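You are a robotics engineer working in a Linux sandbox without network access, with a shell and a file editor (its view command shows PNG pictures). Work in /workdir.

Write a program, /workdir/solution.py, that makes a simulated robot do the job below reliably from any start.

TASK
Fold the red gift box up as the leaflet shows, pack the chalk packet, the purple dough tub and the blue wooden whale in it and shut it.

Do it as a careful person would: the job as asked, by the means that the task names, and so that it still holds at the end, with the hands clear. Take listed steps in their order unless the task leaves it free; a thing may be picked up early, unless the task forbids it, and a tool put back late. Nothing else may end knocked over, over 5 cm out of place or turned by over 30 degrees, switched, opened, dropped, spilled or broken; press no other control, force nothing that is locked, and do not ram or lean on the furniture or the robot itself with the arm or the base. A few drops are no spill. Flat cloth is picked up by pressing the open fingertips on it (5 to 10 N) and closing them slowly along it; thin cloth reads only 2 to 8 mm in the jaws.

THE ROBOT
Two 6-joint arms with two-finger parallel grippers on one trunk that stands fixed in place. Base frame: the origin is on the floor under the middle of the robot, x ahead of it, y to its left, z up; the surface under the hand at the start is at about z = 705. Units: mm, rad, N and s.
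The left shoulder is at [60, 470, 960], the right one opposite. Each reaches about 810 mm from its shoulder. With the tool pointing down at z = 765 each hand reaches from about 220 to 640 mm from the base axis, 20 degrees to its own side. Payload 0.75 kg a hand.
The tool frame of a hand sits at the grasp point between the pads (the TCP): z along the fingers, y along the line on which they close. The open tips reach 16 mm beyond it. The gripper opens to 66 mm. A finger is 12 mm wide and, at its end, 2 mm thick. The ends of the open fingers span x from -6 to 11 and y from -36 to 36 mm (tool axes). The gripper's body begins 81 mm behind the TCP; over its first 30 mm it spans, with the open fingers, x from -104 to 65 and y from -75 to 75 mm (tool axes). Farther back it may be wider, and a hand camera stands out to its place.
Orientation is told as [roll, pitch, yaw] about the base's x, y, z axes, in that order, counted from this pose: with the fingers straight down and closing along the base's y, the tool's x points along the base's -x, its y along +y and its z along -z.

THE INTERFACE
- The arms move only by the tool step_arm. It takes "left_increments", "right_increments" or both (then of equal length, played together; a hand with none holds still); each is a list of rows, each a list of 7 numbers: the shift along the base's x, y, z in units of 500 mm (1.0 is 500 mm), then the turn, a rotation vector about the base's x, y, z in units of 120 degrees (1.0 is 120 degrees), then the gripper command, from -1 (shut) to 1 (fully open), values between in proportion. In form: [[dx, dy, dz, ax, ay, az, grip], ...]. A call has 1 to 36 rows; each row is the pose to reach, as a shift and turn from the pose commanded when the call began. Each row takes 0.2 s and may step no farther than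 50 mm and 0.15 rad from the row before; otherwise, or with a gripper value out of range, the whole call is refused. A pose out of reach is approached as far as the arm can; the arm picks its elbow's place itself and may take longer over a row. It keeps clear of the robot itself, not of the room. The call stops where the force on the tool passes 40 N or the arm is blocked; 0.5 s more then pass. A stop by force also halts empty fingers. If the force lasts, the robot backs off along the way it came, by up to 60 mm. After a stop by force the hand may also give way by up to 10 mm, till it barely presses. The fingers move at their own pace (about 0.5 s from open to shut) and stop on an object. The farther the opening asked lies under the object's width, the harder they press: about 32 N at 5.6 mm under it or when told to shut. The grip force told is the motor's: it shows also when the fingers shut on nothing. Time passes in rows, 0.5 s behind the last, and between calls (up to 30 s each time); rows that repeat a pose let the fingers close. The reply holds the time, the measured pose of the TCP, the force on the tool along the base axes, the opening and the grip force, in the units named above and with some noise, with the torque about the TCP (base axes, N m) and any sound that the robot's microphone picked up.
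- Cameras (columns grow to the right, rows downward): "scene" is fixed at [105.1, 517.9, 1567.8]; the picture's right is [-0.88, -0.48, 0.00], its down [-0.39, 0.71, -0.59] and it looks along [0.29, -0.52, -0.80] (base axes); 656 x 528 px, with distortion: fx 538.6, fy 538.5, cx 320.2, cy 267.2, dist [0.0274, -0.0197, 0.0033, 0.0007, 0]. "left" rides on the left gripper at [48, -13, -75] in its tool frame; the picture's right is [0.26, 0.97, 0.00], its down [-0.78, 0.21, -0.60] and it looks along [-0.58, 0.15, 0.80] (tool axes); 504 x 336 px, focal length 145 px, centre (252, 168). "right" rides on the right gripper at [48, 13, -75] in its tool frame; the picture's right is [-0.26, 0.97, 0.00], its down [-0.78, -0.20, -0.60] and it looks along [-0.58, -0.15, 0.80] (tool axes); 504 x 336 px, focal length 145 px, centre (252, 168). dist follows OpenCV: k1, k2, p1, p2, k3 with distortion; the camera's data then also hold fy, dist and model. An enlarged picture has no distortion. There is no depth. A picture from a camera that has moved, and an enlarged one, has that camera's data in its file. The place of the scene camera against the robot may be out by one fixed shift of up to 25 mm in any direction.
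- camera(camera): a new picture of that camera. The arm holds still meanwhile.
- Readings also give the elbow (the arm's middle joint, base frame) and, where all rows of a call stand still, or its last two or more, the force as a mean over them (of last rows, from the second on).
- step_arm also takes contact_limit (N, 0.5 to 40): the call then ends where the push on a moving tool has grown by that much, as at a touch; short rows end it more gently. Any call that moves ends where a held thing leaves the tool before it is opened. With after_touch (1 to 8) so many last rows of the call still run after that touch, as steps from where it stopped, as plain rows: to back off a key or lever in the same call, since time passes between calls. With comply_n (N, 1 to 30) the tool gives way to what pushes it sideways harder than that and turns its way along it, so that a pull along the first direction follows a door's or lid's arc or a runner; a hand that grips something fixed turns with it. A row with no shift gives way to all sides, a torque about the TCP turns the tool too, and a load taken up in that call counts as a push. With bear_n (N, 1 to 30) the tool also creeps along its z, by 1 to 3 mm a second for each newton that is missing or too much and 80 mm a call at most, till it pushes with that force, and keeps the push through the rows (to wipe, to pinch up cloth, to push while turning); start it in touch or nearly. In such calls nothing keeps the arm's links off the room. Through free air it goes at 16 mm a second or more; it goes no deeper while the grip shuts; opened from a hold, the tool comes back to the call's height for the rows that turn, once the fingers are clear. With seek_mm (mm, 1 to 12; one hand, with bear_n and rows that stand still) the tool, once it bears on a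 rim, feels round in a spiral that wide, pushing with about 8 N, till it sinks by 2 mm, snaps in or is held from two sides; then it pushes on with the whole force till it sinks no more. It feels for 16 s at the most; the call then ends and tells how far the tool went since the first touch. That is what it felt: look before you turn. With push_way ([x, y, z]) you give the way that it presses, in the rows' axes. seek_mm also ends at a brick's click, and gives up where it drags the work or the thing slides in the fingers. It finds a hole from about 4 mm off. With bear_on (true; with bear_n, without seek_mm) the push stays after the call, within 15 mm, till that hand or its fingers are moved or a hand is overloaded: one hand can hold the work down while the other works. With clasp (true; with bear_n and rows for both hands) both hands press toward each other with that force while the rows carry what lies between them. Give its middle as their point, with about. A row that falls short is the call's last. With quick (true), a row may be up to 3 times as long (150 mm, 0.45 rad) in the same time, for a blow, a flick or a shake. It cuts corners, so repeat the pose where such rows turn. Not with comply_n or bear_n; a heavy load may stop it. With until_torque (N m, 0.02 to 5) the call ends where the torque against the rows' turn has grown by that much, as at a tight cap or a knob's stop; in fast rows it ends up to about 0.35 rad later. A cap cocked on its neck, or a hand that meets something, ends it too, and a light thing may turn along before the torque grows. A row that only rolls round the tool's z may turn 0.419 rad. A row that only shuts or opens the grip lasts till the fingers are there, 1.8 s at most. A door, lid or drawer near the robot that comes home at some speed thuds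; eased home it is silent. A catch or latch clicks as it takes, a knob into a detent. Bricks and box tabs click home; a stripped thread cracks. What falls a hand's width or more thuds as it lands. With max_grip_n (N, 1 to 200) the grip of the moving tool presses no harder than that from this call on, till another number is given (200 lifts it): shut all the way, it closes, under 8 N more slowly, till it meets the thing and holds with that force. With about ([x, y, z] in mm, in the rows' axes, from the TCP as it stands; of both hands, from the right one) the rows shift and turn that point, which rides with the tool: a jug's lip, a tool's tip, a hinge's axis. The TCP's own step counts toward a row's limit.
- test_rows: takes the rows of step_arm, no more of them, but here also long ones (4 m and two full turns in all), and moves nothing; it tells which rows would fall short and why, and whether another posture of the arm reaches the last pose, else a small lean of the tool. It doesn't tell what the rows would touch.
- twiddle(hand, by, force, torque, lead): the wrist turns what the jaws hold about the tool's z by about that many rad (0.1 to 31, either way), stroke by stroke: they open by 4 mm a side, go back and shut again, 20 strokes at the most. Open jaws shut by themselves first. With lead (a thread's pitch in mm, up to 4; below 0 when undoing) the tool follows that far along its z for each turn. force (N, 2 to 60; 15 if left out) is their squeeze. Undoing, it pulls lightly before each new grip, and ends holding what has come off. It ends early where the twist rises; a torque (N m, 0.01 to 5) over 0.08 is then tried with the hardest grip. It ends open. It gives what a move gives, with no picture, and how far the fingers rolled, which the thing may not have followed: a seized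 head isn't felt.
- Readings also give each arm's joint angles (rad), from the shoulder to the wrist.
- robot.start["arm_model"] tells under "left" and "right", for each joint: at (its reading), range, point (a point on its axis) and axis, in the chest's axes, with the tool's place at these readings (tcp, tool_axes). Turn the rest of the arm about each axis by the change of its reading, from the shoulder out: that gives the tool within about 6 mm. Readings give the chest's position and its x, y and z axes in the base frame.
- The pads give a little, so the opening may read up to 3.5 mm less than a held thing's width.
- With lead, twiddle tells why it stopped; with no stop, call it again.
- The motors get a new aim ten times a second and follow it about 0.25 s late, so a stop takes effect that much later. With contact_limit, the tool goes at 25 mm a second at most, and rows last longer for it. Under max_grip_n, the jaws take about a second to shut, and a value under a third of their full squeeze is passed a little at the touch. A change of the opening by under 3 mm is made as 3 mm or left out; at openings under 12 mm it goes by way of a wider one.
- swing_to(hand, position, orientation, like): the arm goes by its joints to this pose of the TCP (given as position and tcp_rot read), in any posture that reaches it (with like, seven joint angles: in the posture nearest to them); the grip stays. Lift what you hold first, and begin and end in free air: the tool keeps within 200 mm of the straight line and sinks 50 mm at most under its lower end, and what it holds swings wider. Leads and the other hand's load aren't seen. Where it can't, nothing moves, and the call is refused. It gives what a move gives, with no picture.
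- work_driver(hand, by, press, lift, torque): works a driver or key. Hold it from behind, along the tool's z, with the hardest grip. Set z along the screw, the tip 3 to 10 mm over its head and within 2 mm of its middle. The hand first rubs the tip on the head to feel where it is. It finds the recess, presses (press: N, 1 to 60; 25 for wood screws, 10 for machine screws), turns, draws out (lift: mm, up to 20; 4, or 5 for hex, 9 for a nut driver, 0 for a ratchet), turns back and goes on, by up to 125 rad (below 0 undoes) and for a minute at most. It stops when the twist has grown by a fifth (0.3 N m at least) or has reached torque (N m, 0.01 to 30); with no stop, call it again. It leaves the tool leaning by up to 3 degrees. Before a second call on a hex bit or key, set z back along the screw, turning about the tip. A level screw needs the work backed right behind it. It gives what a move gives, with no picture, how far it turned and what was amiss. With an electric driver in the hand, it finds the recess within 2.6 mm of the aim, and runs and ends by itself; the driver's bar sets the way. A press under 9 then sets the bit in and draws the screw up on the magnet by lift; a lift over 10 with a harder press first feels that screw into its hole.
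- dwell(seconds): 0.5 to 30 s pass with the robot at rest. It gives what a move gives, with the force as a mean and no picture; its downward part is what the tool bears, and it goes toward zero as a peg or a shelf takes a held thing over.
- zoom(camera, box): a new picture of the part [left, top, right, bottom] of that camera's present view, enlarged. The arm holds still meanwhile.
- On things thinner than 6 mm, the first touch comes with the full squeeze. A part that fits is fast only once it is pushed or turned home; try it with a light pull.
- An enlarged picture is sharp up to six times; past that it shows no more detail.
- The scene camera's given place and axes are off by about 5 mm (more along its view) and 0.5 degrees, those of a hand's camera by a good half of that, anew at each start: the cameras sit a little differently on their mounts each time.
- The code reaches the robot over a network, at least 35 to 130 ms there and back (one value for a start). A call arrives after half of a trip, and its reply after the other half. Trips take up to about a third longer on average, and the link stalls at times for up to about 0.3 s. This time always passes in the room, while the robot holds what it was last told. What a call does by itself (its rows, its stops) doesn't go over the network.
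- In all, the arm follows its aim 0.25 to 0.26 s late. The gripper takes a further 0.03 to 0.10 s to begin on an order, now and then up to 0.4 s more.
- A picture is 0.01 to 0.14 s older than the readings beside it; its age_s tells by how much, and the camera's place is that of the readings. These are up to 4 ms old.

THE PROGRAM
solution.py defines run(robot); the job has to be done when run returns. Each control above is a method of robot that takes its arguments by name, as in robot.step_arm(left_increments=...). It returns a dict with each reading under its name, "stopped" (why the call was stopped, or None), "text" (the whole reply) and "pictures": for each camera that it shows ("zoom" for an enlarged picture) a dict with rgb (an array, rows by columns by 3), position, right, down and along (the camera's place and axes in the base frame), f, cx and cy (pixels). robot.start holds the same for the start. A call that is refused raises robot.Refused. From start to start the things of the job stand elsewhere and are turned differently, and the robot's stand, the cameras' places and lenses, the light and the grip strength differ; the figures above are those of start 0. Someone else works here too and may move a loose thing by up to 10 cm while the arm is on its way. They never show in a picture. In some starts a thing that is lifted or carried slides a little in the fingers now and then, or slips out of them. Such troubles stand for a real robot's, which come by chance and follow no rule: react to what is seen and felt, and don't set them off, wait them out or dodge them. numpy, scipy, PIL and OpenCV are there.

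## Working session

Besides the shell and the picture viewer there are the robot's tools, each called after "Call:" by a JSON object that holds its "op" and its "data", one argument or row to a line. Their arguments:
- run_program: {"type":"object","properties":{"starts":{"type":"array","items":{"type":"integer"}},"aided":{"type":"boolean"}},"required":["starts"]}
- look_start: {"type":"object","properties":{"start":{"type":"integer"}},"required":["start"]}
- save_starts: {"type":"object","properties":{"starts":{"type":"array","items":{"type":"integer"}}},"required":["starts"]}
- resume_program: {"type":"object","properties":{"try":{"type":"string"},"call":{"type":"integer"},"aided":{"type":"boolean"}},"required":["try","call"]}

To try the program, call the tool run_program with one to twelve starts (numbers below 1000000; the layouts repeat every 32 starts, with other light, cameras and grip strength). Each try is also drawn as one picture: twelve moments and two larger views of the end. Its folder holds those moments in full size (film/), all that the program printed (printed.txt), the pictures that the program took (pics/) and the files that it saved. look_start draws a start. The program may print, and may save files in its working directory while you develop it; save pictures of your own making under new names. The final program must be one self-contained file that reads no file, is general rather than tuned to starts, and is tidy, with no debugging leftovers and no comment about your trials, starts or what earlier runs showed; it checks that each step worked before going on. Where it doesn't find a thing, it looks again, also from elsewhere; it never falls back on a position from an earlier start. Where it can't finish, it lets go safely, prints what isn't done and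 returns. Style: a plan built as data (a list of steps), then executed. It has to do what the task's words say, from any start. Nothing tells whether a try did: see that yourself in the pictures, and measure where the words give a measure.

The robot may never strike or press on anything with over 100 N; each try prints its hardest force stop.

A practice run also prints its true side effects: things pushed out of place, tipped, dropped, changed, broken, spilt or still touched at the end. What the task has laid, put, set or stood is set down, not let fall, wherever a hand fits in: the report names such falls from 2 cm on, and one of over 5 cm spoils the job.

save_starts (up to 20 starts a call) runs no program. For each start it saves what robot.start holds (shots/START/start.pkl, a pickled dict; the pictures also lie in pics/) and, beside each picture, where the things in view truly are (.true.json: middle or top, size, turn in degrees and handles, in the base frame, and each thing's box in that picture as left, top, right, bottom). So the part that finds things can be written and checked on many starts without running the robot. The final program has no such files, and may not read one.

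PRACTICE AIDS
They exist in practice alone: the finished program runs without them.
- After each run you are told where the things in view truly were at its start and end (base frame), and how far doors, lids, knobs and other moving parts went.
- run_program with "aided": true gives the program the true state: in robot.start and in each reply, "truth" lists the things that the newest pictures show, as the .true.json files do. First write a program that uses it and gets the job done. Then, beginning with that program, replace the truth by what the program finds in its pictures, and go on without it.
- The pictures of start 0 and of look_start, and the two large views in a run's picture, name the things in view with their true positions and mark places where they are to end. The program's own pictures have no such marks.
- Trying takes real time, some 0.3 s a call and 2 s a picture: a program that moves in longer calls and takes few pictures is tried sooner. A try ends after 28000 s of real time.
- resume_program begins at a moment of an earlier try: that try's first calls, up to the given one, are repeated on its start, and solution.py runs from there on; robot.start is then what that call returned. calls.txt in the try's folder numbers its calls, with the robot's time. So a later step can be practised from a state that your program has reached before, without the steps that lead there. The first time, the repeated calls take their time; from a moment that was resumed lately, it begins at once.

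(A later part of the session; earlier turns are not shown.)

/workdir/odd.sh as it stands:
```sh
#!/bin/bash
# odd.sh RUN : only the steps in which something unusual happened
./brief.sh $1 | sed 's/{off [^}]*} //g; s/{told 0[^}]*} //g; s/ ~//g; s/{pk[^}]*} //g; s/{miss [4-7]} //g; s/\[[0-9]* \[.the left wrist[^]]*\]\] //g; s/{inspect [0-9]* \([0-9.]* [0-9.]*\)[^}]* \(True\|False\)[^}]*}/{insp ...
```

Call:
{"op": "run_program", "data": {
  "starts": [145,147,149,150,152,153,154,155,157,158],
  "aided": true
}}

```text
start 145: the program ran to its end; ended at 2309 s after 1029 calls; force stops 0; side effects: none; picture: runs/156_start145/film.png
truly, at the start (base frame, mm): red gift box middle [443.0, 235.0, 706.0], turned 165.0 degrees; chalk packet middle [576.0, -170.0, 720.0], turned -85.0 degrees; red gift box inside top [442.0, 233.0, 708.0], turned 165.0 degrees; purple dough tub middle [490.0, -180.0, 725.0], turned -90.0 degrees; blue wooden whale middle [407.0, -165.0, 720.0], turned -98.0 degrees; red gift box lid flap middle [366.0, -47.0, 706.0], turned to 0.0 degrees (shut 90.0, open 0.0); red gift box right back ear middle [303.0, 167.0, 706.0], turned to 0.0 degrees (shut 90.0, open 0.0); red gift box right lid wing middle [287.0, 67.0, 706.0], turned to 0.0 degrees (shut 90.0, open 0.0); red gift box back wall middle [416.0, 136.0, 706.0], turned to -0.0 degrees (shut 90.0, open 0.0); tray of presents middle [490.0, -170.0, 712.0], turned -90.0 degrees; red gift box right side middle [330.0, 265.0, 706.0], turned to -0.0 degrees (shut 90.0, open 0.0); red gift box lid middle [390.0, 42.0, 706.0], turned to -0.0 degrees (shut 90.0, open 0.0); red gift box left lid wing middle [492.0, 11.0, 706.0], turned to 0.0 degrees (shut 90.0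, open 0.0); red gift box left back ear middle [529.0, 106.0, 706.0], turned to 0.0 degrees (shut 90.0, open 0.0); red gift box right front ear middle [357.0, 364.0, 706.0], turned to -0.0 degrees (shut 90.0, open 0.0); red gift box front wall middle [470.0, 333.0, 706.0], turned to -0.0 degrees (shut 90.0, open 0.0)
truly, at the end (base frame, mm): red gift box middle [463.0, 140.0, 706.0], turned -13.0 degrees; chalk packet middle [427.0, 150.0, 718.0], turned -103.0 degrees; red gift box inside top [464.0, 142.0, 708.0], turned -13.0 degrees; purple dough tub middle [503.0, 174.0, 723.0], turned -133.0 degrees; blue wooden whale middle [487.0, 114.0, 718.0], turned 167.0 degrees; glockenspiel mallet middle [612.0, -420.0, 713.0], turned -90.0 degrees; red gift box left back ear middle [419.0, 226.0, 732.0], turned to 89.5 degrees (shut 90.0, open 0.0); sponge middle [635.0, -635.0, 721.0]; red gift box back wall middle [481.0, 216.0, 732.0], turned to 87.7 degrees (shut 90.0, open 0.0)
truly, parts that move: red gift box lid flap turns from 90 (shut) to 0 (open) degrees: 0 at the start, 0 to 125.8 on the way, 85.1 at the end; red gift box right back ear turns from 90 (shut) to 0 (open) degrees: 0 at the start, -28.1 to 150.3 on the way, 90.1 at the end; red gift box right lid wing turns from 90 (shut) to 0 (open) degrees: 0 at the start, 0 to 156.7 on the way, 93.5 at the end; red gift box back wall turns from 90 (shut) to 0 (open) degrees: -0 at the start, -0.6 to 90.5 on the way, 87.7 at the end; red gift box right side turns from 90 (shut) to 0 (open) degrees: -0 at the start, -0 to 148.3 on the way, 89.7 at the end; red gift box lid turns from 90 (shut) to 0 (open) degrees: -0 at the start, -0.3 to 94.6 on the way, 94.6 at the end; red gift box left lid wing turns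 from 90 (shut) to 0 (open) degrees: 0 at the start, 0 to 162.5 on the way, 97.1 at the end; red gift box left back ear turns from 90 (shut) to 0 (open) degrees: 0 at the start, -27.9 to 156.6 on the way, 89.5 at the end

start 147: the program crashed; ended at 2391 s after 1131 calls; force stops 0; side effects: none; picture: runs/156_start147/film.png
truly, at the start (base frame, mm): red gift box middle [471.0, 308.0, 706.0], turned 158.0 degrees; chalk packet middle [526.0, -116.0, 720.0], turned -86.0 degrees; red gift box inside top [470.0, 307.0, 708.0], turned 158.0 degrees; purple dough tub middle [440.0, -125.0, 725.0], turned -91.0 degrees; blue wooden whale middle [357.0, -108.0, 720.0], turned -99.0 degrees; red gift box lid flap middle [363.0, 37.0, 706.0], turned to 0.0 degrees (shut 90.0, open 0.0); red gift box front wall middle [509.0, 403.0, 706.0], turned to -0.0 degrees (shut 90.0, open 0.0); red gift box wall top middle [519.0, 430.0, 706.0], turned to -0.0 degrees (shut 90.0, open 0.0); red gift box left side middle [580.0, 265.0, 706.0], turned to 0.0 degrees (shut 90.0, open 0.0); tray of presents middle [440.0, -115.0, 712.0], turned -91.0 degrees; red gift box left front ear middle [617.0, 360.0, 706.0], turned to -0.0 degrees (shut 90.0, open 0.0); red gift box inner wall middle [530.0, 456.0, 706.0], turned to -0.0 degrees (shut 90.0, open 0.0); red gift box right side middle [362.0, 352.0, 706.0], turned to 0.0 degrees (shut 90.0, open 0.0); red gift box back wall middle [433.0, 213.0, 706.0], turned to -0.0 degrees (shut 90.0, open 0.0); red gift box right front ear middle [400.0, 447.0, 706.0], turned to -0.0 degrees (shut 90.0, open 0.0); red gift box left back ear middle [542.0, 170.0, 706.0], turned to 0.0 degrees (shut 90.0, open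 0.0)
truly, at the end (base frame, mm): red gift box middle [383.0, 203.0, 706.0], turned -126.0 degrees; chalk packet middle [389.0, 248.0, 718.0], turned 134.0 degrees; red gift box inside top [384.0, 202.0, 708.0], turned -126.0 degrees; purple dough tub middle [401.0, 148.0, 723.0], turned -128.0 degrees; blue wooden whale middle [349.0, 190.0, 718.0], turned 57.0 degrees; red gift box wall top middle [323.0, 246.0, 758.0], turned to 88.5 degrees (shut 90.0, open 0.0); red gift box inner wall middle [326.0, 244.0, 733.0], turned to 90.7 degrees (shut 90.0, open 0.0); red gift box front wall middle [321.0, 248.0, 732.0], turned to 89.4 degrees (shut 90.0, open 0.0); red gift box left front ear middle [360.0, 296.0, 732.0], turned to 89.6 degrees (shut 90.0, open 0.0); red gift box left side middle [436.0, 277.0, 732.0], turned to 91.0 degrees (shut 90.0, open 0.0); red gift box right side middle [329.0, 130.0, 732.0], turned to 91.5 degrees (shut 90.0, open 0.0); red gift box left back ear middle [479.0, 210.0, 732.0], turned to 89.8 degrees (shut 90.0, open 0.0); red gift box right back ear middle [406.0, 109.0, 731.0], turned to 88.8 degrees (shut 90.0, open 0.0); red gift box back wall middle [465.0, 143.0, 712.0], turned to 12.6 degrees (shut 90.0, open 0.0); left birch drawer middle [431.0, 244.0, 591.0], slid to 0.0 (shut 0.0, open 304.0); red gift box lid middle [522.0, 101.0, 772.0], turned to 37.1 degrees (shut 90.0, open 0.0)
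truly, parts that move: red gift box lid flap turns from 90 (shut) to 0 (open) degrees: 0 at the start, 0 to 122.5 on the way, 83.2 at the end; red gift box front wall turns from 90 (shut) to 0 (open) degrees: -0 at the start, -0.3 to 90.5 on the way, 89.4 at the end; red gift box wall top turns from 90 (shut) to 0 (open) degrees: -0 at the start, -0.1 to 92.7 on the way, 88.5 at the end; red gift box left side turns from 90 (shut) to 0 (open) degrees: 0 at the start, 0 to 144 on the way, 91 at the end; red gift box left front ear turns from 90 (shut) to 0 (open) degrees: -0 at the start, -21.9 to 129.3 on the way, 89.6 at the end; red gift box inner wall turns from 90 (shut) to 0 (open) degrees: -0 at the start, -0 to 110.6 on the way, 90.7 at the end; red gift box right side turns from 90 (shut) to 0 (open) degrees: 0 at the start, 0 to 148.8 on the way, 91.5 at the end; red gift box back wall turns from 90 (shut) to 0 (open) degrees: -0 at the start, -0.6 to 90.6 on the way, 12.6 at the end
Traceback (most recent call last):
  File "solution.py", line 417, in call
    reply = getattr(self.robot, name)(**arguments)
Refused: row 18 steps farther than a row can; nothing moved

The above exception was the direct cause of the following exception:

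Traceback (most recent call last):
  File "solution.py", line 2299, in run
    j.let_go();j.park(j.left)
    ~~~~~~~~^^
  File "solution.py", line 2238, in _go
    def _go(j): log(' MISHAP',DEV['calls'],sys.exc_info()[1],'g%.1f,%.1f'%(j.left.gap,j.right.gap));_go0(j)
                                                                                                    ~~~~^^^
  File "solution.py", line 2105, in let_go
    hand.move(jaws(hand.pose(), min(OPEN, hand.gap + 20)), (None,), (None,), max_grip_n=200)
    ~~~~~~~~~^^^^^^^^^^^^^^^^^^^^^^^^^^^^^^^^^^^^^^^^^^^^^^^^^^^^^^^^^^^^^^^^^^^^^^^^^^^^^^^
  File "solution.py", line 365, in move
    return self.play(self.path(waypoints, step, swivel), **options)
           ~~~~~~~~~^^^^^^^^^^^^^^^^^^^^^^^^^^^^^^^^^^^^^^^^^^^^^^^
  File "solution.py", line 345, in play
    stopped = self.session.call('step_arm', **{f'{self.name}_increments': increments}, **options)['stopped']
              ~~~~~~~~~~~~~~~~~^^^^^^^^^^^^^^^^^^^^^^^^^^^^^^^^^^^^^^^^^^^^^^^^^^^^^^^^^^^^^^^^^^
  File "solution.py", line 2179, in _call
    r=_call0(s,name,**kw);_note(r)
  File "solution.py", line 419, in call
    raise Failed(f'the robot refused a move ({why})') from why
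<run_path>.Failed: the robot refused a move (row 18 steps farther than a row can; nothing moved)

start 149: the program ran to its end; ended at 2409 s after 1075 calls; force stops 1, the hardest at 40 N; side effects: none; picture: runs/156_start149/film.png
truly, at the start (base frame, mm): red gift box middle [464.0, 389.0, 706.0], turned 176.0 degrees; chalk packet middle [569.0, -102.0, 720.0], turned -81.0 degrees; red gift box inside top [464.0, 388.0, 708.0], turned 176.0 degrees; purple dough tub middle [484.0, -118.0, 725.0], turned -86.0 degrees; blue wooden whale middle [400.0, -109.0, 720.0], turned -94.0 degrees; tray of presents middle [483.0, -108.0, 712.0], turned -86.0 degrees; red gift box back wall middle [457.0, 287.0, 706.0], turned to -0.0 degrees (shut 90.0, open 0.0); red gift box lid flap middle [444.0, 98.0, 706.0], turned to 0.0 degrees (shut 90.0, open 0.0); red gift box right side middle [348.0, 397.0, 706.0], turned to 0.0 degrees (shut 90.0, open 0.0); red gift box right back ear middle [341.0, 296.0, 706.0], turned to 0.0 degrees (shut 90.0, open 0.0); red gift box left side middle [581.0, 381.0, 706.0], turned to 0.0 degrees (shut 90.0, open 0.0); red gift box left back ear middle [574.0, 280.0, 706.0], turned to 0.0 degrees (shut 90.0, open 0.0); red gift box front wall middle [471.0, 491.0, 706.0], turned to -0.0 degrees (shut 90.0, open 0.0); red gift box lid middle [451.0, 191.0, 706.0], turned to 0.0 degrees (shut 90.0, open 0.0); red gift box wall top middle [473.0, 520.0, 706.0], turned to -0.0 degrees (shut 90.0, open 0.0); red gift box right front ear middle [355.0, 500.0, 706.0], turned to -0.0 degrees (shut 90.0, open 0.0)
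truly, at the end (base frame, mm): red gift box middle [430.0, 149.0, 706.0], turned -24.0 degrees; chalk packet middle [399.0, 160.0, 718.0], turned 66.0 degrees; red gift box inside top [431.0, 151.0, 708.0], turned -24.0 degrees; purple dough tub middle [477.0, 171.0, 723.0], turned 41.0 degrees; blue wooden whale middle [449.0, 117.0, 718.0], turned 157.0 degrees; red gift box left back ear middle [402.0, 241.0, 731.0], turned to 90.2 degrees (shut 90.0, open 0.0); glockenspiel mallet middle [612.0, -370.0, 713.0], turned -90.0 degrees; sponge middle [635.0, -585.0, 721.0]; red gift box left lid wing middle [354.0, 188.0, 736.0], turned to 95.0 degrees (shut 90.0, open 0.0); red gift box back wall middle [461.0, 221.0, 732.0], turned to 87.7 degrees (shut 90.0, open 0.0); red gift box left side middle [347.0, 186.0, 732.0], turned to 91.2 degrees (shut 90.0, open 0.0)
truly, parts that move: red gift box back wall turns from 90 (shut) to 0 (open) degrees: -0 at the start, -1 to 90.5 on the way, 87.7 at the end; red gift box lid flap turns from 90 (shut) to 0 (open) degrees: 0 at the start, 0 to 128.5 on the way, 85.5 at the end; red gift box right side turns from 90 (shut) to 0 (open) degrees: 0 at the start, 0 to 146.8 on the way, 89.6 at the end; red gift box right back ear turns from 90 (shut) to 0 (open) degrees: 0 at the start, -27.9 to 146.2 on the way, 87 at the end; red gift box left side turns from 90 (shut) to 0 (open) degrees: 0 at the start, 0 to 145.6 on the way, 91.2 at the end; red gift box left back ear turns from 90 (shut) to 0 (open) degrees: 0 at the start, -26.3 to 158.8 on the way, 90.2 at the end; red gift box front wall turns from 90 (shut) to 0 (open) degrees: -0 at the start, -0.5 to 90.4 on the way, 89.4 at the end; red gift box lid turns from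 90 (shut) to 0 (open) degrees: 0 at the start, -0.2 to 94.2 on the way, 94.2 at the end

start 150: the program ran to its end; ended at 2527 s after 1101 calls; force stops 1, the hardest at 40 N; side effects: none; picture: runs/156_start150/film.png
truly, at the start (base frame, mm): red gift box middle [469.0, 274.0, 706.0], turned 5.0 degrees; chalk packet middle [493.0, -201.0, 720.0], turned -149.0 degrees; red gift box inside top [468.0, 276.0, 708.0], turned 5.0 degrees; purple dough tub middle [446.0, -128.0, 725.0], turned -154.0 degrees; blue wooden whale middle [422.0, -47.0, 720.0], turned -162.0 degrees; red gift box left side middle [352.0, 264.0, 706.0], turned to 0.0 degrees (shut 90.0, open 0.0); red gift box left front ear middle [361.0, 162.0, 706.0], turned to -0.0 degrees (shut 90.0, open 0.0); red gift box left back ear middle [343.0, 365.0, 706.0], turned to 0.0 degrees (shut 90.0, open 0.0); red gift box front wall middle [478.0, 172.0, 706.0], turned to -0.0 degrees (shut 90.0, open 0.0); red gift box back wall middle [460.0, 376.0, 706.0], turned to -0.0 degrees (shut 90.0, open 0.0); red gift box wall top middle [480.0, 143.0, 706.0], turned to -0.0 degrees (shut 90.0, open 0.0); tray of presents middle [455.0, -124.0, 712.0], turned -154.0 degrees; red gift box inner wall middle [483.0, 115.0, 706.0], turned to -0.0 degrees (shut 90.0, open 0.0); red gift box right side middle [585.0, 284.0, 706.0], turned to 0.0 degrees (shut 90.0, open 0.0); red gift box left lid wing middle [345.0, 466.0, 706.0], turned to 0.0 degrees (shut 90.0, open 0.0); red gift box right front ear middle [594.0, 182.0, 706.0], turned to -0.0 degrees (shut 90.0, open 0.0)
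truly, at the end (base frame, mm): red gift box middle [461.0, 155.0, 706.0], turned 7.0 degrees; chalk packet middle [427.0, 149.0, 718.0], turned -83.0 degrees; red gift box inside top [461.0, 157.0, 708.0], turned 7.0 degrees; purple dough tub middle [489.0, 195.0, 723.0], turned 3.0 degrees; blue wooden whale middle [503.0, 137.0, 718.0], turned -173.0 degrees; glockenspiel mallet middle [562.0, -420.0, 713.0], turned -90.0 degrees; sponge middle [585.0, -635.0, 721.0]; red gift box left back ear middle [390.0, 220.0, 732.0], turned to 89.5 degrees (shut 90.0, open 0.0); red gift box back wall middle [452.0, 232.0, 732.0], turned to 87.6 degrees (shut 90.0, open 0.0); red gift box right back ear middle [515.0, 236.0, 732.0], turned to 89.4 degrees (shut 90.0, open 0.0)
truly, parts that move: red gift box left side turns from 90 (shut) to 0 (open) degrees: 0 at the start, 0 to 148.3 on the way, 89.6 at the end; red gift box left front ear turns from 90 (shut) to 0 (open) degrees: -0 at the start, -28.2 to 143.6 on the way, 89.6 at the end; red gift box left back ear turns from 90 (shut) to 0 (open) degrees: 0 at the start, -28.7 to 145.7 on the way, 89.5 at the end; red gift box front wall turns from 90 (shut) to 0 (open) degrees: -0 at the start, -2.2 to 93.4 on the way, 89.5 at the end; red gift box back wall turns from 90 (shut) to 0 (open) degrees: -0 at the start, -1.3 to 90.5 on the way, 87.6 at the end; red gift box wall top turns from 90 (shut) to 0 (open) degrees: -0 at the start, -0.1 to 85.5 on the way, 82.7 at the end; red gift box inner wall turns from 90 (shut) to 0 (open) degrees: -0 at the start, -0 to 114 on the way, 96.4 at the end; red gift box right side turns from 90 (shut) to 0 (open) degrees: 0 at the start, 0 to 143.1 on the way, 89.6 at the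 end

start 152: the program ran to its end; ended at 2281 s after 1009 calls; force stops 0; side effects: none; picture: runs/156_start152/film.png
truly, at the start (base frame, mm): red gift box middle [343.0, 344.0, 706.0], turned -177.0 degrees; chalk packet middle [468.0, -71.0, 720.0], turned -90.0 degrees; red gift box inside top [343.0, 342.0, 708.0], turned -177.0 degrees; purple dough tub middle [382.0, -74.0, 725.0], turned -95.0 degrees; blue wooden whale middle [300.0, -51.0, 720.0], turned -103.0 degrees; tray of presents middle [382.0, -64.0, 712.0], turned -95.0 degrees; red gift box lid flap middle [356.0, 53.0, 706.0], turned to 0.0 degrees (shut 90.0, open 0.0); red gift box right lid wing middle [246.0, 137.0, 706.0], turned to 0.0 degrees (shut 90.0, open 0.0); red gift box left back ear middle [464.0, 248.0, 706.0], turned to 0.0 degrees (shut 90.0, open 0.0); red gift box lid middle [352.0, 145.0, 706.0], turned to 0.0 degrees (shut 90.0, open 0.0); red gift box left side middle [460.0, 350.0, 706.0], turned to 0.0 degrees (shut 90.0, open 0.0); red gift box back wall middle [347.0, 242.0, 706.0], turned to -0.0 degrees (shut 90.0, open 0.0); red gift box left lid wing middle [458.0, 147.0, 706.0], turned to 0.0 degrees (shut 90.0, open 0.0); red gift box left front ear middle [455.0, 452.0, 706.0], turned to -0.0 degrees (shut 90.0, open 0.0); gift box leaflet middle [661.0, 419.0, 838.0], turned -95.0 degrees; red gift box front wall middle [338.0, 446.0, 706.0], turned to -0.0 degrees (shut 90.0, open 0.0)
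truly, at the end (base frame, mm): red gift box middle [354.0, 231.0, 706.0], turned -13.0 degrees; chalk packet middle [320.0, 240.0, 718.0], turned -104.0 degrees; red gift box inside top [354.0, 233.0, 708.0], turned -13.0 degrees; purple dough tub middle [399.0, 267.0, 723.0], turned -140.0 degrees; blue wooden whale middle [383.0, 202.0, 718.0], turned 168.0 degrees; red gift box back wall middle [372.0, 307.0, 732.0], turned to 87.7 degrees (shut 90.0, open 0.0); sponge middle [535.0, -535.0, 721.0]; red gift box right back ear middle [432.0, 288.0, 732.0], turned to 89.5 degrees (shut 90.0, open 0.0); red gift box lid middle [355.0, 238.0, 754.0], turned to 94.7 degrees (shut 90.0, open 0.0); red gift box left lid wing middle [271.0, 255.0, 735.0], turned to 93.7 degrees (shut 90.0, open 0.0); dial middle [535.0, -710.0, 753.0], turned to 0.0 degrees (shut 0.0, open 355.0); glockenspiel mallet middle [512.0, -320.0, 713.0], turned -90.0 degrees; red gift box left side middle [265.0, 252.0, 732.0], turned to 90.3 degrees (shut 90.0, open 0.0); gift box leaflet middle [661.0, 419.0, 838.0], turned -95.0 degrees; kitchen timer middle [535.0, -710.0, 722.0], turned -100.0 degrees; right birch drawer middle [381.0, -549.0, 591.0], slid to 0.0 (shut 0.0, open 304.0)
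truly, parts that move: red gift box lid flap turns from 90 (shut) to 0 (open) degrees: 0 at the start, 0 to 123.9 on the way, 85 at the end; red gift box right lid wing turns from 90 (shut) to 0 (open) degrees: 0 at the start, 0 to 156.6 on the way, 93.7 at the end; red gift box left back ear turns from 90 (shut) to 0 (open) degrees: 0 at the start, -29.1 to 159.3 on the way, 89.5 at the end; red gift box lid turns from 90 (shut) to 0 (open) degrees: 0 at the start, -1.8 to 94.7 on the way, 94.7 at the end; red gift box left side turns from 90 (shut) to 0 (open) degrees: 0 at the start, 0 to 148.4 on the way, 90.3 at the end; red gift box back wall turns from 90 (shut) to 0 (open) degrees: -0 at the start, -0.6 to 90.5 on the way, 87.7 at the end; red gift box left lid wing turns from 90 (shut) to 0 (open) degrees: 0 at the start, 0 to 157.1 on the way, 93.7 at the end; red gift box left front ear turns from 90 (shut) to 0 (open) degrees: -0 at the start, -28.6 to 142.5 on the way, 89.6 at the end

start 153: the program ran to its end; ended at 2320 s after 1053 calls; force stops 0; side effects: none; picture: runs/156_start153/film.png
truly, at the start (base frame, mm): red gift box middle [456.0, 179.0, 706.0], turned -180.0 degrees; chalk packet middle [489.0, -240.0, 720.0], turned -90.0 degrees; red gift box inside top [456.0, 178.0, 708.0], turned -180.0 degrees; purple dough tub middle [402.0, -243.0, 725.0], turned -95.0 degrees; blue wooden whale middle [320.0, -221.0, 720.0], turned -103.0 degrees; tray of presents middle [403.0, -233.0, 712.0], turned -95.0 degrees; red gift box lid flap middle [456.0, -112.0, 706.0], turned to 0.0 degrees (shut 90.0, open 0.0); red gift box right back ear middle [339.0, 77.0, 706.0], turned to 0.0 degrees (shut 90.0, open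 0.0); red gift box right side middle [338.0, 179.0, 706.0], turned to 0.0 degrees (shut 90.0, open 0.0); red gift box right lid wing middle [349.0, -23.0, 706.0], turned to 0.0 degrees (shut 90.0, open 0.0); red gift box lid middle [456.0, -20.0, 706.0], turned to 0.0 degrees (shut 90.0, open 0.0); red gift box back wall middle [456.0, 77.0, 706.0], turned to -0.0 degrees (shut 90.0, open 0.0); blue cylinder block middle [658.0, -193.0, 724.0], turned -73.0 degrees; green hexagon block middle [658.0, -299.0, 724.0], turned -39.0 degrees; red gift box left lid wing middle [562.0, -23.0, 706.0], turned to 0.0 degrees (shut 90.0, open 0.0); yellow triangle block middle [685.0, -243.0, 724.0], turned -56.0 degrees
truly, at the end (base frame, mm): red gift box middle [429.0, 127.0, 706.0], turned 0.0 degrees; red gift box inside top [429.0, 129.0, 708.0], turned 0.0 degrees; glockenspiel mallet middle [562.0, -470.0, 713.0], turned -90.0 degrees; sponge middle [585.0, -685.0, 721.0]; tray of presents middle [403.0, -233.0, 712.0], turned -95.0 degrees; red gift box left back ear middle [366.0, 201.0, 732.0], turned to 89.5 degrees (shut 90.0, open 0.0); red gift box back wall middle [429.0, 205.0, 732.0], turned to 87.9 degrees (shut 90.0, open 0.0); toy glockenspiel middle [650.0, -470.0, 718.0], turned -90.0 degrees
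truly, parts that move: red gift box lid flap turns from 90 (shut) to 0 (open) degrees: 0 at the start, 0 to 125.9 on the way, 85.1 at the end; red gift box right back ear turns from 90 (shut) to 0 (open) degrees: 0 at the start, -21.4 to 157.5 on the way, 89.6 at the end; red gift box right side turns from 90 (shut) to 0 (open) degrees: 0 at the start, 0 to 143.7 on the way, 89.7 at the end; red gift box right lid wing turns from 90 (shut) to 0 (open) degrees: 0 at the start, 0 to 155.1 on the way, 92.4 at the end; red gift box lid turns from 90 (shut) to 0 (open) degrees: 0 at the start, -0.3 to 94.6 on the way, 94.6 at the end; red gift box back wall turns from 90 (shut) to 0 (open) degrees: -0 at the start, -0.9 to 90.5 on the way, 87.9 at the end; red gift box left lid wing turns from 90 (shut) to 0 (open) degrees: 0 at the start, 0 to 151.8 on the way, 90.4 at the end; red gift box right front ear turns from 90 (shut) to 0 (open) degrees: -0 at the start, -21.4 to 143.3 on the way, 89.6 at the end

start 154: the program ran to its end; ended at 2306 s after 1107 calls; force stops 8, the hardest at 58 N; side effects: none; picture: runs/156_start154/film.png
truly, at the start (base frame, mm): red gift box middle [367.0, 186.0, 706.0], turned 141.0 degrees; chalk packet middle [476.0, -220.0, 720.0], turned -85.0 degrees; red gift box inside top [366.0, 185.0, 708.0], turned 141.0 degrees; purple dough tub middle [390.0, -230.0, 725.0], turned -90.0 degrees; blue wooden whale middle [307.0, -215.0, 720.0], turned -98.0 degrees; tray of presents middle [390.0, -220.0, 712.0], turned -90.0 degrees; red gift box back wall middle [302.0, 107.0, 706.0], turned to -0.0 degrees (shut 90.0, open 0.0); green hexagon block middle [608.0, -299.0, 724.0], turned -39.0 degrees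; red gift box left back ear middle [393.0, 33.0, 706.0], turned to 0.0 degrees (shut 90.0, open 0.0); yellow triangle block middle [635.0, -243.0, 724.0], turned -56.0 degrees; red gift box lid middle [241.0, 32.0, 706.0], turned to -0.0 degrees (shut 90.0, open 0.0); blue cylinder block middle [608.0, -193.0, 724.0], turned -73.0 degrees; red gift box left side middle [458.0, 112.0, 706.0], turned to -0.0 degrees (shut 90.0, open 0.0); red gift box left lid wing middle [322.0, -38.0, 706.0], turned to 0.0 degrees (shut 90.0, open 0.0); red gift box right back ear middle [212.0, 181.0, 706.0], turned to 0.0 degrees (shut 90.0, open 0.0); glockenspiel mallet middle [512.0, -470.0, 713.0], turned -90.0 degrees
truly, at the end (base frame, mm): red gift box middle [391.0, 215.0, 706.0], turned -17.0 degrees; red gift box inside top [392.0, 217.0, 708.0], turned -17.0 degrees; glockenspiel mallet middle [512.0, -470.0, 713.0], turned -90.0 degrees; red gift box left back ear middle [352.0, 304.0, 732.0], turned to 89.5 degrees (shut 90.0, open 0.0); red gift box back wall middle [414.0, 289.0, 732.0], turned to 87.7 degrees (shut 90.0, open 0.0); red gift box left lid wing middle [311.0, 245.0, 735.0], turned to 95.1 degrees (shut 90.0, open 0.0); red gift box left side middle [303.0, 242.0, 732.0], turned to 89.7 degrees (shut 90.0, open 0.0); sponge middle [535.0, -685.0, 721.0]; red gift box lid middle [393.0, 222.0, 754.0], turned to 94.8 degrees (shut 90.0, open 0.0); red gift box right back ear middle [473.0, 267.0, 732.0], turned to 89.5 degrees (shut 90.0, open 0.0); toy glockenspiel middle [600.0, -470.0, 718.0], turned -90.0 degrees; tray of presents middle [390.0, -220.0, 712.0], turned -90.0 degrees
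truly, parts that move: red gift box back wall turns from 90 (shut) to 0 (open) degrees: -0 at the start, -1 to 90.5 on the way, 87.7 at the end; red gift box left back ear turns from 90 (shut) to 0 (open) degrees: 0 at the start, -27.8 to 157.3 on the way, 89.5 at the end; red gift box lid turns from 90 (shut) to 0 (open) degrees: -0 at the start, -0.3 to 94.8 on the way, 94.8 at the end; red gift box left side turns from 90 (shut) to 0 (open) degrees: -0 at the start, -0 to 146.1 on the way, 89.7 at the end; red gift box left lid wing turns from 90 (shut) to 0 (open) degrees: 0 at the start, 0 to 159 on the way, 95.1 at the end; red gift box right back ear turns from 90 (shut) to 0 (open) degrees: 0 at the start, -29.1 to 150.5 on the way, 89.5 at the end; red gift box right side turns from 90 (shut) to 0 (open) degrees: 0 at the start, 0 to 147.1 on the way, 89.7 at the end; red gift box right lid wing turns from 90 (shut) to 0 (open) degrees: 0 at the start, 0 to 162.4 on the way, 97 at the end

start 155: the program ran to its end; ended at 2154 s after 1091 calls; force stops 0; side effects: none; picture: runs/156_start155/film.png
truly, at the start (base frame, mm): red gift box middle [463.0, 394.0, 706.0], turned -179.0 degrees; chalk packet middle [521.0, -107.0, 720.0], turned -94.0 degrees; red gift box inside top [463.0, 393.0, 708.0], turned -179.0 degrees; purple dough tub middle [435.0, -104.0, 725.0], turned -99.0 degrees; blue wooden whale middle [355.0, -76.0, 720.0], turned -107.0 degrees; red gift box back wall middle [465.0, 292.0, 706.0], turned to -0.0 degrees (shut 90.0, open 0.0); tray of presents middle [436.0, -94.0, 712.0], turned -99.0 degrees; red gift box right back ear middle [348.0, 290.0, 706.0], turned to 0.0 degrees (shut 90.0, open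 0.0); red gift box lid middle [467.0, 195.0, 706.0], turned to 0.0 degrees (shut 90.0, open 0.0); red gift box left back ear middle [582.0, 295.0, 706.0], turned to 0.0 degrees (shut 90.0, open 0.0); red gift box right side middle [346.0, 392.0, 706.0], turned to 0.0 degrees (shut 90.0, open 0.0); red gift box left side middle [581.0, 397.0, 706.0], turned to 0.0 degrees (shut 90.0, open 0.0); gift box leaflet middle [712.0, 373.0, 838.0], turned -84.0 degrees; red gift box lid flap middle [469.0, 103.0, 706.0], turned to 0.0 degrees (shut 90.0, open 0.0); red gift box right lid wing middle [361.0, 190.0, 706.0], turned to 0.0 degrees (shut 90.0, open 0.0); red gift box left lid wing middle [574.0, 194.0, 706.0], turned to 0.0 degrees (shut 90.0, open 0.0)
truly, at the end (base frame, mm): red gift box middle [458.0, 248.0, 706.0], turned 76.0 degrees; chalk packet middle [451.0, 216.0, 718.0], turned -14.0 degrees; red gift box inside top [456.0, 249.0, 708.0], turned 76.0 degrees; purple dough tub middle [428.0, 294.0, 723.0], turned 98.0 degrees; blue wooden whale middle [355.0, -77.0, 720.0], turned -106.0 degrees; red gift box right lid wing middle [338.0, 365.0, 813.0], turned to 98.4 degrees (shut 90.0, open 0.0); red gift box lid flap middle [273.0, 295.0, 873.0], turned to 68.6 degrees (shut 90.0, open 0.0); red gift box lid middle [305.0, 287.0, 798.0], turned to 8.5 degrees (shut 90.0, open 0.0); red gift box right back ear middle [401.0, 327.0, 732.0], turned to 87.8 degrees (shut 90.0, open 0.0); red gift box right side middle [480.0, 337.0, 732.0], turned to 90.6 degrees (shut 90.0, open 0.0); red gift box left lid wing middle [297.0, 200.0, 813.0], turned to 93.8 degrees (shut 90.0, open 0.0); red gift box back wall middle [366.0, 271.0, 724.0], turned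 to 43.6 degrees (shut 90.0, open 0.0); sponge middle [585.0, -585.0, 721.0]; glockenspiel mallet middle [562.0, -370.0, 713.0], turned -90.0 degrees; red gift box left back ear middle [373.0, 205.0, 732.0], turned to 93.1 degrees (shut 90.0, open 0.0); red gift box wall top middle [529.0, 231.0, 757.0], turned to 92.7 degrees (shut 90.0, open 0.0)
truly, parts that move: red gift box back wall turns from 90 (shut) to 0 (open) degrees: -0 at the start, -1.1 to 71.6 on the way, 43.6 at the end; red gift box right back ear turns from 90 (shut) to 0 (open) degrees: 0 at the start, -55.2 to 147 on the way, 87.8 at the end; red gift box lid turns from 90 (shut) to 0 (open) degrees: 0 at the start, -0.3 to 21.3 on the way, 8.5 at the end; red gift box left back ear turns from 90 (shut) to 0 (open) degrees: 0 at the start, -27.5 to 155.8 on the way, 93.1 at the end; red gift box right side turns from 90 (shut) to 0 (open) degrees: 0 at the start, 0 to 155.1 on the way, 90.6 at the end; red gift box left side turns from 90 (shut) to 0 (open) degrees: 0 at the start, 0 to 147.4 on the way, 90.8 at the end; red gift box lid flap turns from 90 (shut) to 0 (open) degrees: 0 at the start, 0 to 126.2 on the way, 68.6 at the end; red gift box right lid wing turns from 90 (shut) to 0 (open) degrees: 0 at the start, 0 to 164.2 on the way, 98.4 at the end

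start 157: the program ran to its end; ended at 2335 s after 1030 calls; force stops 0; side effects: none; picture: runs/156_start157/film.png
truly, at the start (base frame, mm): red gift box middle [504.0, 307.0, 706.0], turned -6.0 degrees; chalk packet middle [495.0, -142.0, 720.0], turned -67.0 degrees; red gift box inside top [504.0, 309.0, 708.0], turned -6.0 degrees; purple dough tub middle [417.0, -179.0, 725.0], turned -72.0 degrees; blue wooden whale middle [333.0, -190.0, 720.0], turned -80.0 degrees; red gift box left side middle [387.0, 320.0, 706.0], turned to 0.0 degrees (shut 90.0, open 0.0); red gift box left front ear middle [376.0, 218.0, 706.0], turned to -0.0 degrees (shut 90.0, open 0.0); red gift box front wall middle [493.0, 205.0, 706.0], turned to -0.0 degrees (shut 90.0, open 0.0); red gift box wall top middle [490.0, 177.0, 706.0], turned to -0.0 degrees (shut 90.0, open 0.0); red gift box inner wall middle [487.0, 149.0, 706.0], turned to -0.0 degrees (shut 90.0, open 0.0); red gift box left back ear middle [398.0, 421.0, 706.0], turned to 0.0 degrees (shut 90.0, open 0.0); red gift box back wall middle [515.0, 409.0, 706.0], turned to -0.0 degrees (shut 90.0, open 0.0); tray of presents middle [414.0, -169.0, 712.0], turned -72.0 degrees; red gift box right side middle [620.0, 295.0, 706.0], turned to 0.0 degrees (shut 90.0, open 0.0); red gift box right front ear middle [609.0, 193.0, 706.0], turned to -0.0 degrees (shut 90.0, open 0.0); red gift box right back ear middle [631.0, 396.0, 706.0], turned to 0.0 degrees (shut 90.0, open 0.0)
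truly, at the end (base frame, mm): red gift box middle [429.0, 169.0, 706.0], turned 11.0 degrees; chalk packet middle [394.0, 163.0, 718.0], turned 103.0 degrees; red gift box inside top [428.0, 171.0, 708.0], turned 11.0 degrees; purple dough tub middle [453.0, 214.0, 723.0], turned -152.0 degrees; blue wooden whale middle [463.0, 156.0, 718.0], turned -167.0 degrees; glockenspiel mallet middle [562.0, -420.0, 713.0], turned -90.0 degrees; red gift box back wall middle [413.0, 245.0, 732.0], turned to 87.7 degrees (shut 90.0, open 0.0); sponge middle [585.0, -635.0, 721.0]; red gift box left back ear middle [353.0, 229.0, 731.0], turned to 89.5 degrees (shut 90.0, open 0.0); red gift box right back ear middle [476.0, 254.0, 732.0], turned to 89.4 degrees (shut 90.0, open 0.0); red gift box lid middle [427.0, 176.0, 755.0], turned to 94.2 degrees (shut 90.0, open 0.0); toy glockenspiel middle [650.0, -420.0, 718.0], turned -90.0 degrees
truly, parts that move: red gift box left side turns from 90 (shut) to 0 (open) degrees: 0 at the start, 0 to 152.3 on the way, 91.2 at the end; red gift box left front ear turns from 90 (shut) to 0 (open) degrees: -0 at the start, -44 to 144.3 on the way, 89.6 at the end; red gift box front wall turns from 90 (shut) to 0 (open) degrees: -0 at the start, -0.3 to 90.5 on the way, 89.5 at the end; red gift box wall top turns from 90 (shut) to 0 (open) degrees: -0 at the start, -0.1 to 100.4 on the way, 91.8 at the end; red gift box inner wall turns from 90 (shut) to 0 (open) degrees: -0 at the start, -0 to 107.6 on the way, 87.4 at the end; red gift box left back ear turns from 90 (shut) to 0 (open) degrees: 0 at the start, -44.4 to 146.5 on the way, 89.5 at the end; red gift box back wall turns from 90 (shut) to 0 (open) degrees: -0 at the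 start, -1.1 to 90.5 on the way, 87.7 at the end; red gift box right side turns from 90 (shut) to 0 (open) degrees: 0 at the start, 0 to 145.4 on the way, 89.6 at the end

start 158: the program ran to its end; ended at 1427 s after 691 calls; force stops 6, the hardest at 59 N; side effects: none; picture: runs/156_start158/film.png
truly, at the start (base frame, mm): red gift box middle [366.0, 238.0, 706.0], turned 145.0 degrees; chalk packet middle [475.0, -177.0, 720.0], turned -83.0 degrees; red gift box inside top [365.0, 237.0, 708.0], turned 145.0 degrees; purple dough tub middle [389.0, -189.0, 725.0], turned -88.0 degrees; blue wooden whale middle [306.0, -177.0, 720.0], turned -96.0 degrees; red gift box back wall middle [308.0, 154.0, 706.0], turned to -0.0 degrees (shut 90.0, open 0.0); red gift box left side middle [462.0, 172.0, 706.0], turned to -0.0 degrees (shut 90.0, open 0.0); red gift box left back ear middle [404.0, 88.0, 706.0], turned to 0.0 degrees (shut 90.0, open 0.0); red gift box front wall middle [424.0, 322.0, 706.0], turned to -0.0 degrees (shut 90.0, open 0.0); tray of presents middle [389.0, -179.0, 712.0], turned -88.0 degrees; red gift box left lid wing middle [338.0, 11.0, 706.0], turned to 0.0 degrees (shut 90.0, open 0.0); red gift box right side middle [269.0, 305.0, 706.0], turned to 0.0 degrees (shut 90.0, open 0.0); red gift box left front ear middle [520.0, 256.0, 706.0], turned to -0.0 degrees (shut 90.0, open 0.0); red gift box lid middle [252.0, 74.0, 706.0], turned to -0.0 degrees (shut 90.0, open 0.0); red gift box right back ear middle [212.0, 221.0, 706.0], turned to 0.0 degrees (shut 90.0, open 0.0); red gift box wall top middle [440.0, 346.0, 706.0], turned to -0.0 degrees (shut 90.0, open 0.0)
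truly, at the end (base frame, mm): red gift box middle [344.0, 249.0, 706.0], turned 180.0 degrees; chalk packet middle [474.0, -178.0, 720.0], turned -83.0 degrees; red gift box inside top [344.0, 247.0, 708.0], turned 180.0 degrees; purple dough tub middle [389.0, -191.0, 725.0], turned -88.0 degrees; blue wooden whale middle [305.0, -179.0, 720.0], turned -96.0 degrees; red gift box inner wall middle [345.0, 341.0, 769.0], turned to 35.2 degrees (shut 90.0, open 0.0); red gift box wall top middle [345.0, 359.0, 748.0], turned to 50.2 degrees (shut 90.0, open 0.0); red gift box front wall middle [345.0, 342.0, 726.0], turned to 47.8 degrees (shut 90.0, open 0.0); red gift box right front ear middle [283.0, 323.0, 731.0], turned to 88.5 degrees (shut 90.0, open 0.0); red gift box left front ear middle [408.0, 324.0, 733.0], turned to 85.3 degrees (shut 90.0, open 0.0); glockenspiel mallet middle [512.0, -420.0, 713.0], turned -90.0 degrees; sponge middle [535.0, -635.0, 721.0]; red gift box right side middle [254.0, 249.0, 732.0], turned to 91.9 degrees (shut 90.0, open 0.0); red gift box left side middle [437.0, 248.0, 732.0], turned to 88.0 degrees (shut 90.0, open 0.0); toy glockenspiel middle [600.0, -420.0, 718.0], turned -90.0 degrees; gift box leaflet middle [671.0, 335.0, 838.0], turned -85.0 degrees
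truly, parts that move: red gift box back wall turns from 90 (shut) to 0 (open) degrees: -0 at the start, -1.1 to 2.6 on the way, 0 at the end; red gift box left side turns from 90 (shut) to 0 (open) degrees: -0 at the start, -0 to 149.2 on the way, 88 at the end; red gift box left back ear turns from 90 (shut) to 0 (open) degrees: 0 at the start, -32.5 to 131.3 on the way, 69.8 at the end; red gift box front wall turns from 90 (shut) to 0 (open) degrees: -0 at the start, -0.5 to 89.5 on the way, 47.8 at the end; red gift box left lid wing turns from 90 (shut) to 0 (open) degrees: 0 at the start, 0 to 0.4 on the way, 0.4 at the end; red gift box right side turns from 90 (shut) to 0 (open) degrees: 0 at the start, 0 to 154.5 on the way, 91.9 at the end; red gift box left front ear turns from 90 (shut) to 0 (open) degrees: -0 at the start, -32 to 132.9 on the way, 85.3 at the end; red gift box lid turns from 90 (shut) to 0 (open) degrees: -0 at the start, -0.2 to 0.1 on the way, 0 at the end
```

```bash
cd /workdir; ./odd.sh 156 220 | head -120; wc -l src/*.py
```

```text
#### 156_start145
1028 end {bw=88 fw=90 iw=87 lbe=90 lfe=90 llw=97 ls=91 l=95 lf=85 rfe=90 wt=92 @463,140,706 y-13 t0}
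#### 156_start147
20@907 ptbww: |e1.5 f left lean 35 roll 0 f- {MISHAP 921 the blue wooden whale is not where it was g66.0,65.7} . |e1.5 f right lean 0 roll 0 f . |e1.5 f left lean 0 roll 0 f .
21@994 stl: >413,169,341 . |e1.2 {insp 0.68 0.58 False} REJS0.66 REJS0.61 . >419,171,342 REJl0.48 . REJS0.42 REJS0.47 . |e1.1 REJl0.48 . {told 6 0.44 fw=89 iw=91 lfe=90 ls=91 l=43 lf=68 rbe=89 rfe=90 rlw=97 rs=92 wt=89 @
PRINTED ['  File "solution.py", line 419, in call', "    raise Failed(f'the robot refused a move ({why})') from why", '<run_path>.Failed: the robot refused a move (row 18 steps farther than a row can; nothing moved)']
#### 156_start149
7@377 wt: |e2.2 wt=25/? |e2.2 wt=44/? |e2.2 REJl0.37 wt=45/40 [419 row 11 40 N] wt=43/?,iw=49/43 |e2.1 REJl0.64 wt=36/49,iw=49/43 wt=46/? |e0.8 wt=52/?
1074 end {bw=88 fw=89 iw=90 lbe=90 lfe=90 llw=95 ls=91 l=94 lf=86 rfe=90 wt=90 @430,149,706 y-24 t0}
#### 156_start150
0@62 rs: |e0.7 1/0 . |e0.6 33/14 23/14 |e1.0 32/37 29/37 |e1.1 80/84 . |e1.1 [163 row 7 40 N] 80/84 . |e1.1 81/85 .
1100 end {bw=88 fw=90 iw=96 lbe=90 lfe=90 llw=94 ls=90 l=94 lf=86 rbe=89 wt=83 @461,155,706 y7 t0}
#### 156_start152
1008 end {bw=88 fw=89 iw=89 lbe=90 lfe=90 llw=94 ls=90 l=95 lf=85 rfe=90 wt=90 @354,231,706 y-13 t0}
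#### 156_start153
0@71 ls: >415,279,179 . |e1.1 1/0 . |e1.1 13/13 6/13 |e1.1 25/30 22/30 |e0.9 78/82 . |e1.1 81/85 |e1.1 82/86 .
1052 end {bw=88 fw=89 iw=87 lbe=90 lfe=90 llw=90 ls=90 l=95 lf=85 rbe=90 wt=92 @429,127,706 y0 t0}
#### 156_start154
0@74 ls: >366,261,140 . >405,568,171 REJS0.22 . |e0.5 24/26 25/26 |e0.8 82/82 |e1.1 88/87
7@353 wt: |e1.8 wt=26/? |e2.0 wt=42/? |e1.8 REJl0.54 wt=44/44 wt=47/? |e0.8 wt=56/?
11@499 rtfwo: >402,324,167 iw=44/34 |e1.3 [520 row 5 (right hand): 40 N] {MISHAP 520 the hand met something on its way down g66.0,65.8} [522 row 3 (right hand): 58 N] REJS0.09 wt=47/58,iw=44/35 >393,329,169 iw=44/35 |e1.
1106 end {bw=88 fw=89 iw=88 lbe=90 lfe=90 llw=95 ls=90 l=95 lf=85 rfe=90 wt=91 @391,215,706 y-17 t0}
#### 156_start155
20@997 ptbww: |e1.4 f left lean 35 roll 0 f- {MISHAP 1013 the blue wooden whale is not where it was g65.5,66.0} . |e1.4 f left lean 35 roll 0 f- {MISHAP 1031 the blue wooden whale is not where it was g65.5,66.0} . |e1.4 
#### 156_start157
19@832 ptpdt: |e1.6 f right lean 0 roll 0 f . |e1.6 f left lean 0 roll 0 f- {MISHAP 879 the purple dough tub is not where it was g65.5,65.5} . |e1.6 f left lean 0 roll 0 f .
1029 end {bw=88 fw=90 iw=87 lbe=90 lfe=90 llw=92 ls=91 l=94 lf=86 rbe=89 wt=92 @429,169,706 y11 t0}
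#### 156_start158
2@278 lfe: >397,262,181 . |e1.0 [302 row 1 40 N] 71/69 .
11@645 rtfwo: |e1.0 [649 row 6 (right hand): 49 N] {MISHAP 649 the hand met something on its way down g65.8,66.0} wt=33/50,iw=51/35 |e0.7 [657 row 7 (right hand): 53 N] {MISHAP 657 the hand met something on its way down 
   112 src/a_base.py
   313 src/b_arm.py
   139 src/c_box.py
   256 src/d_see.py
   105 src/e_room.py
    81 src/f_fold.py
    65 src/g_eyes.py
   125 src/h_place.py
   398 src/i_skills.py
   147 src/j_pack.py
    79 src/k_shut.py
   311 src/l_job.py
    25 src/m_plan.py
    16 src/y_run.py
  2172 total
```

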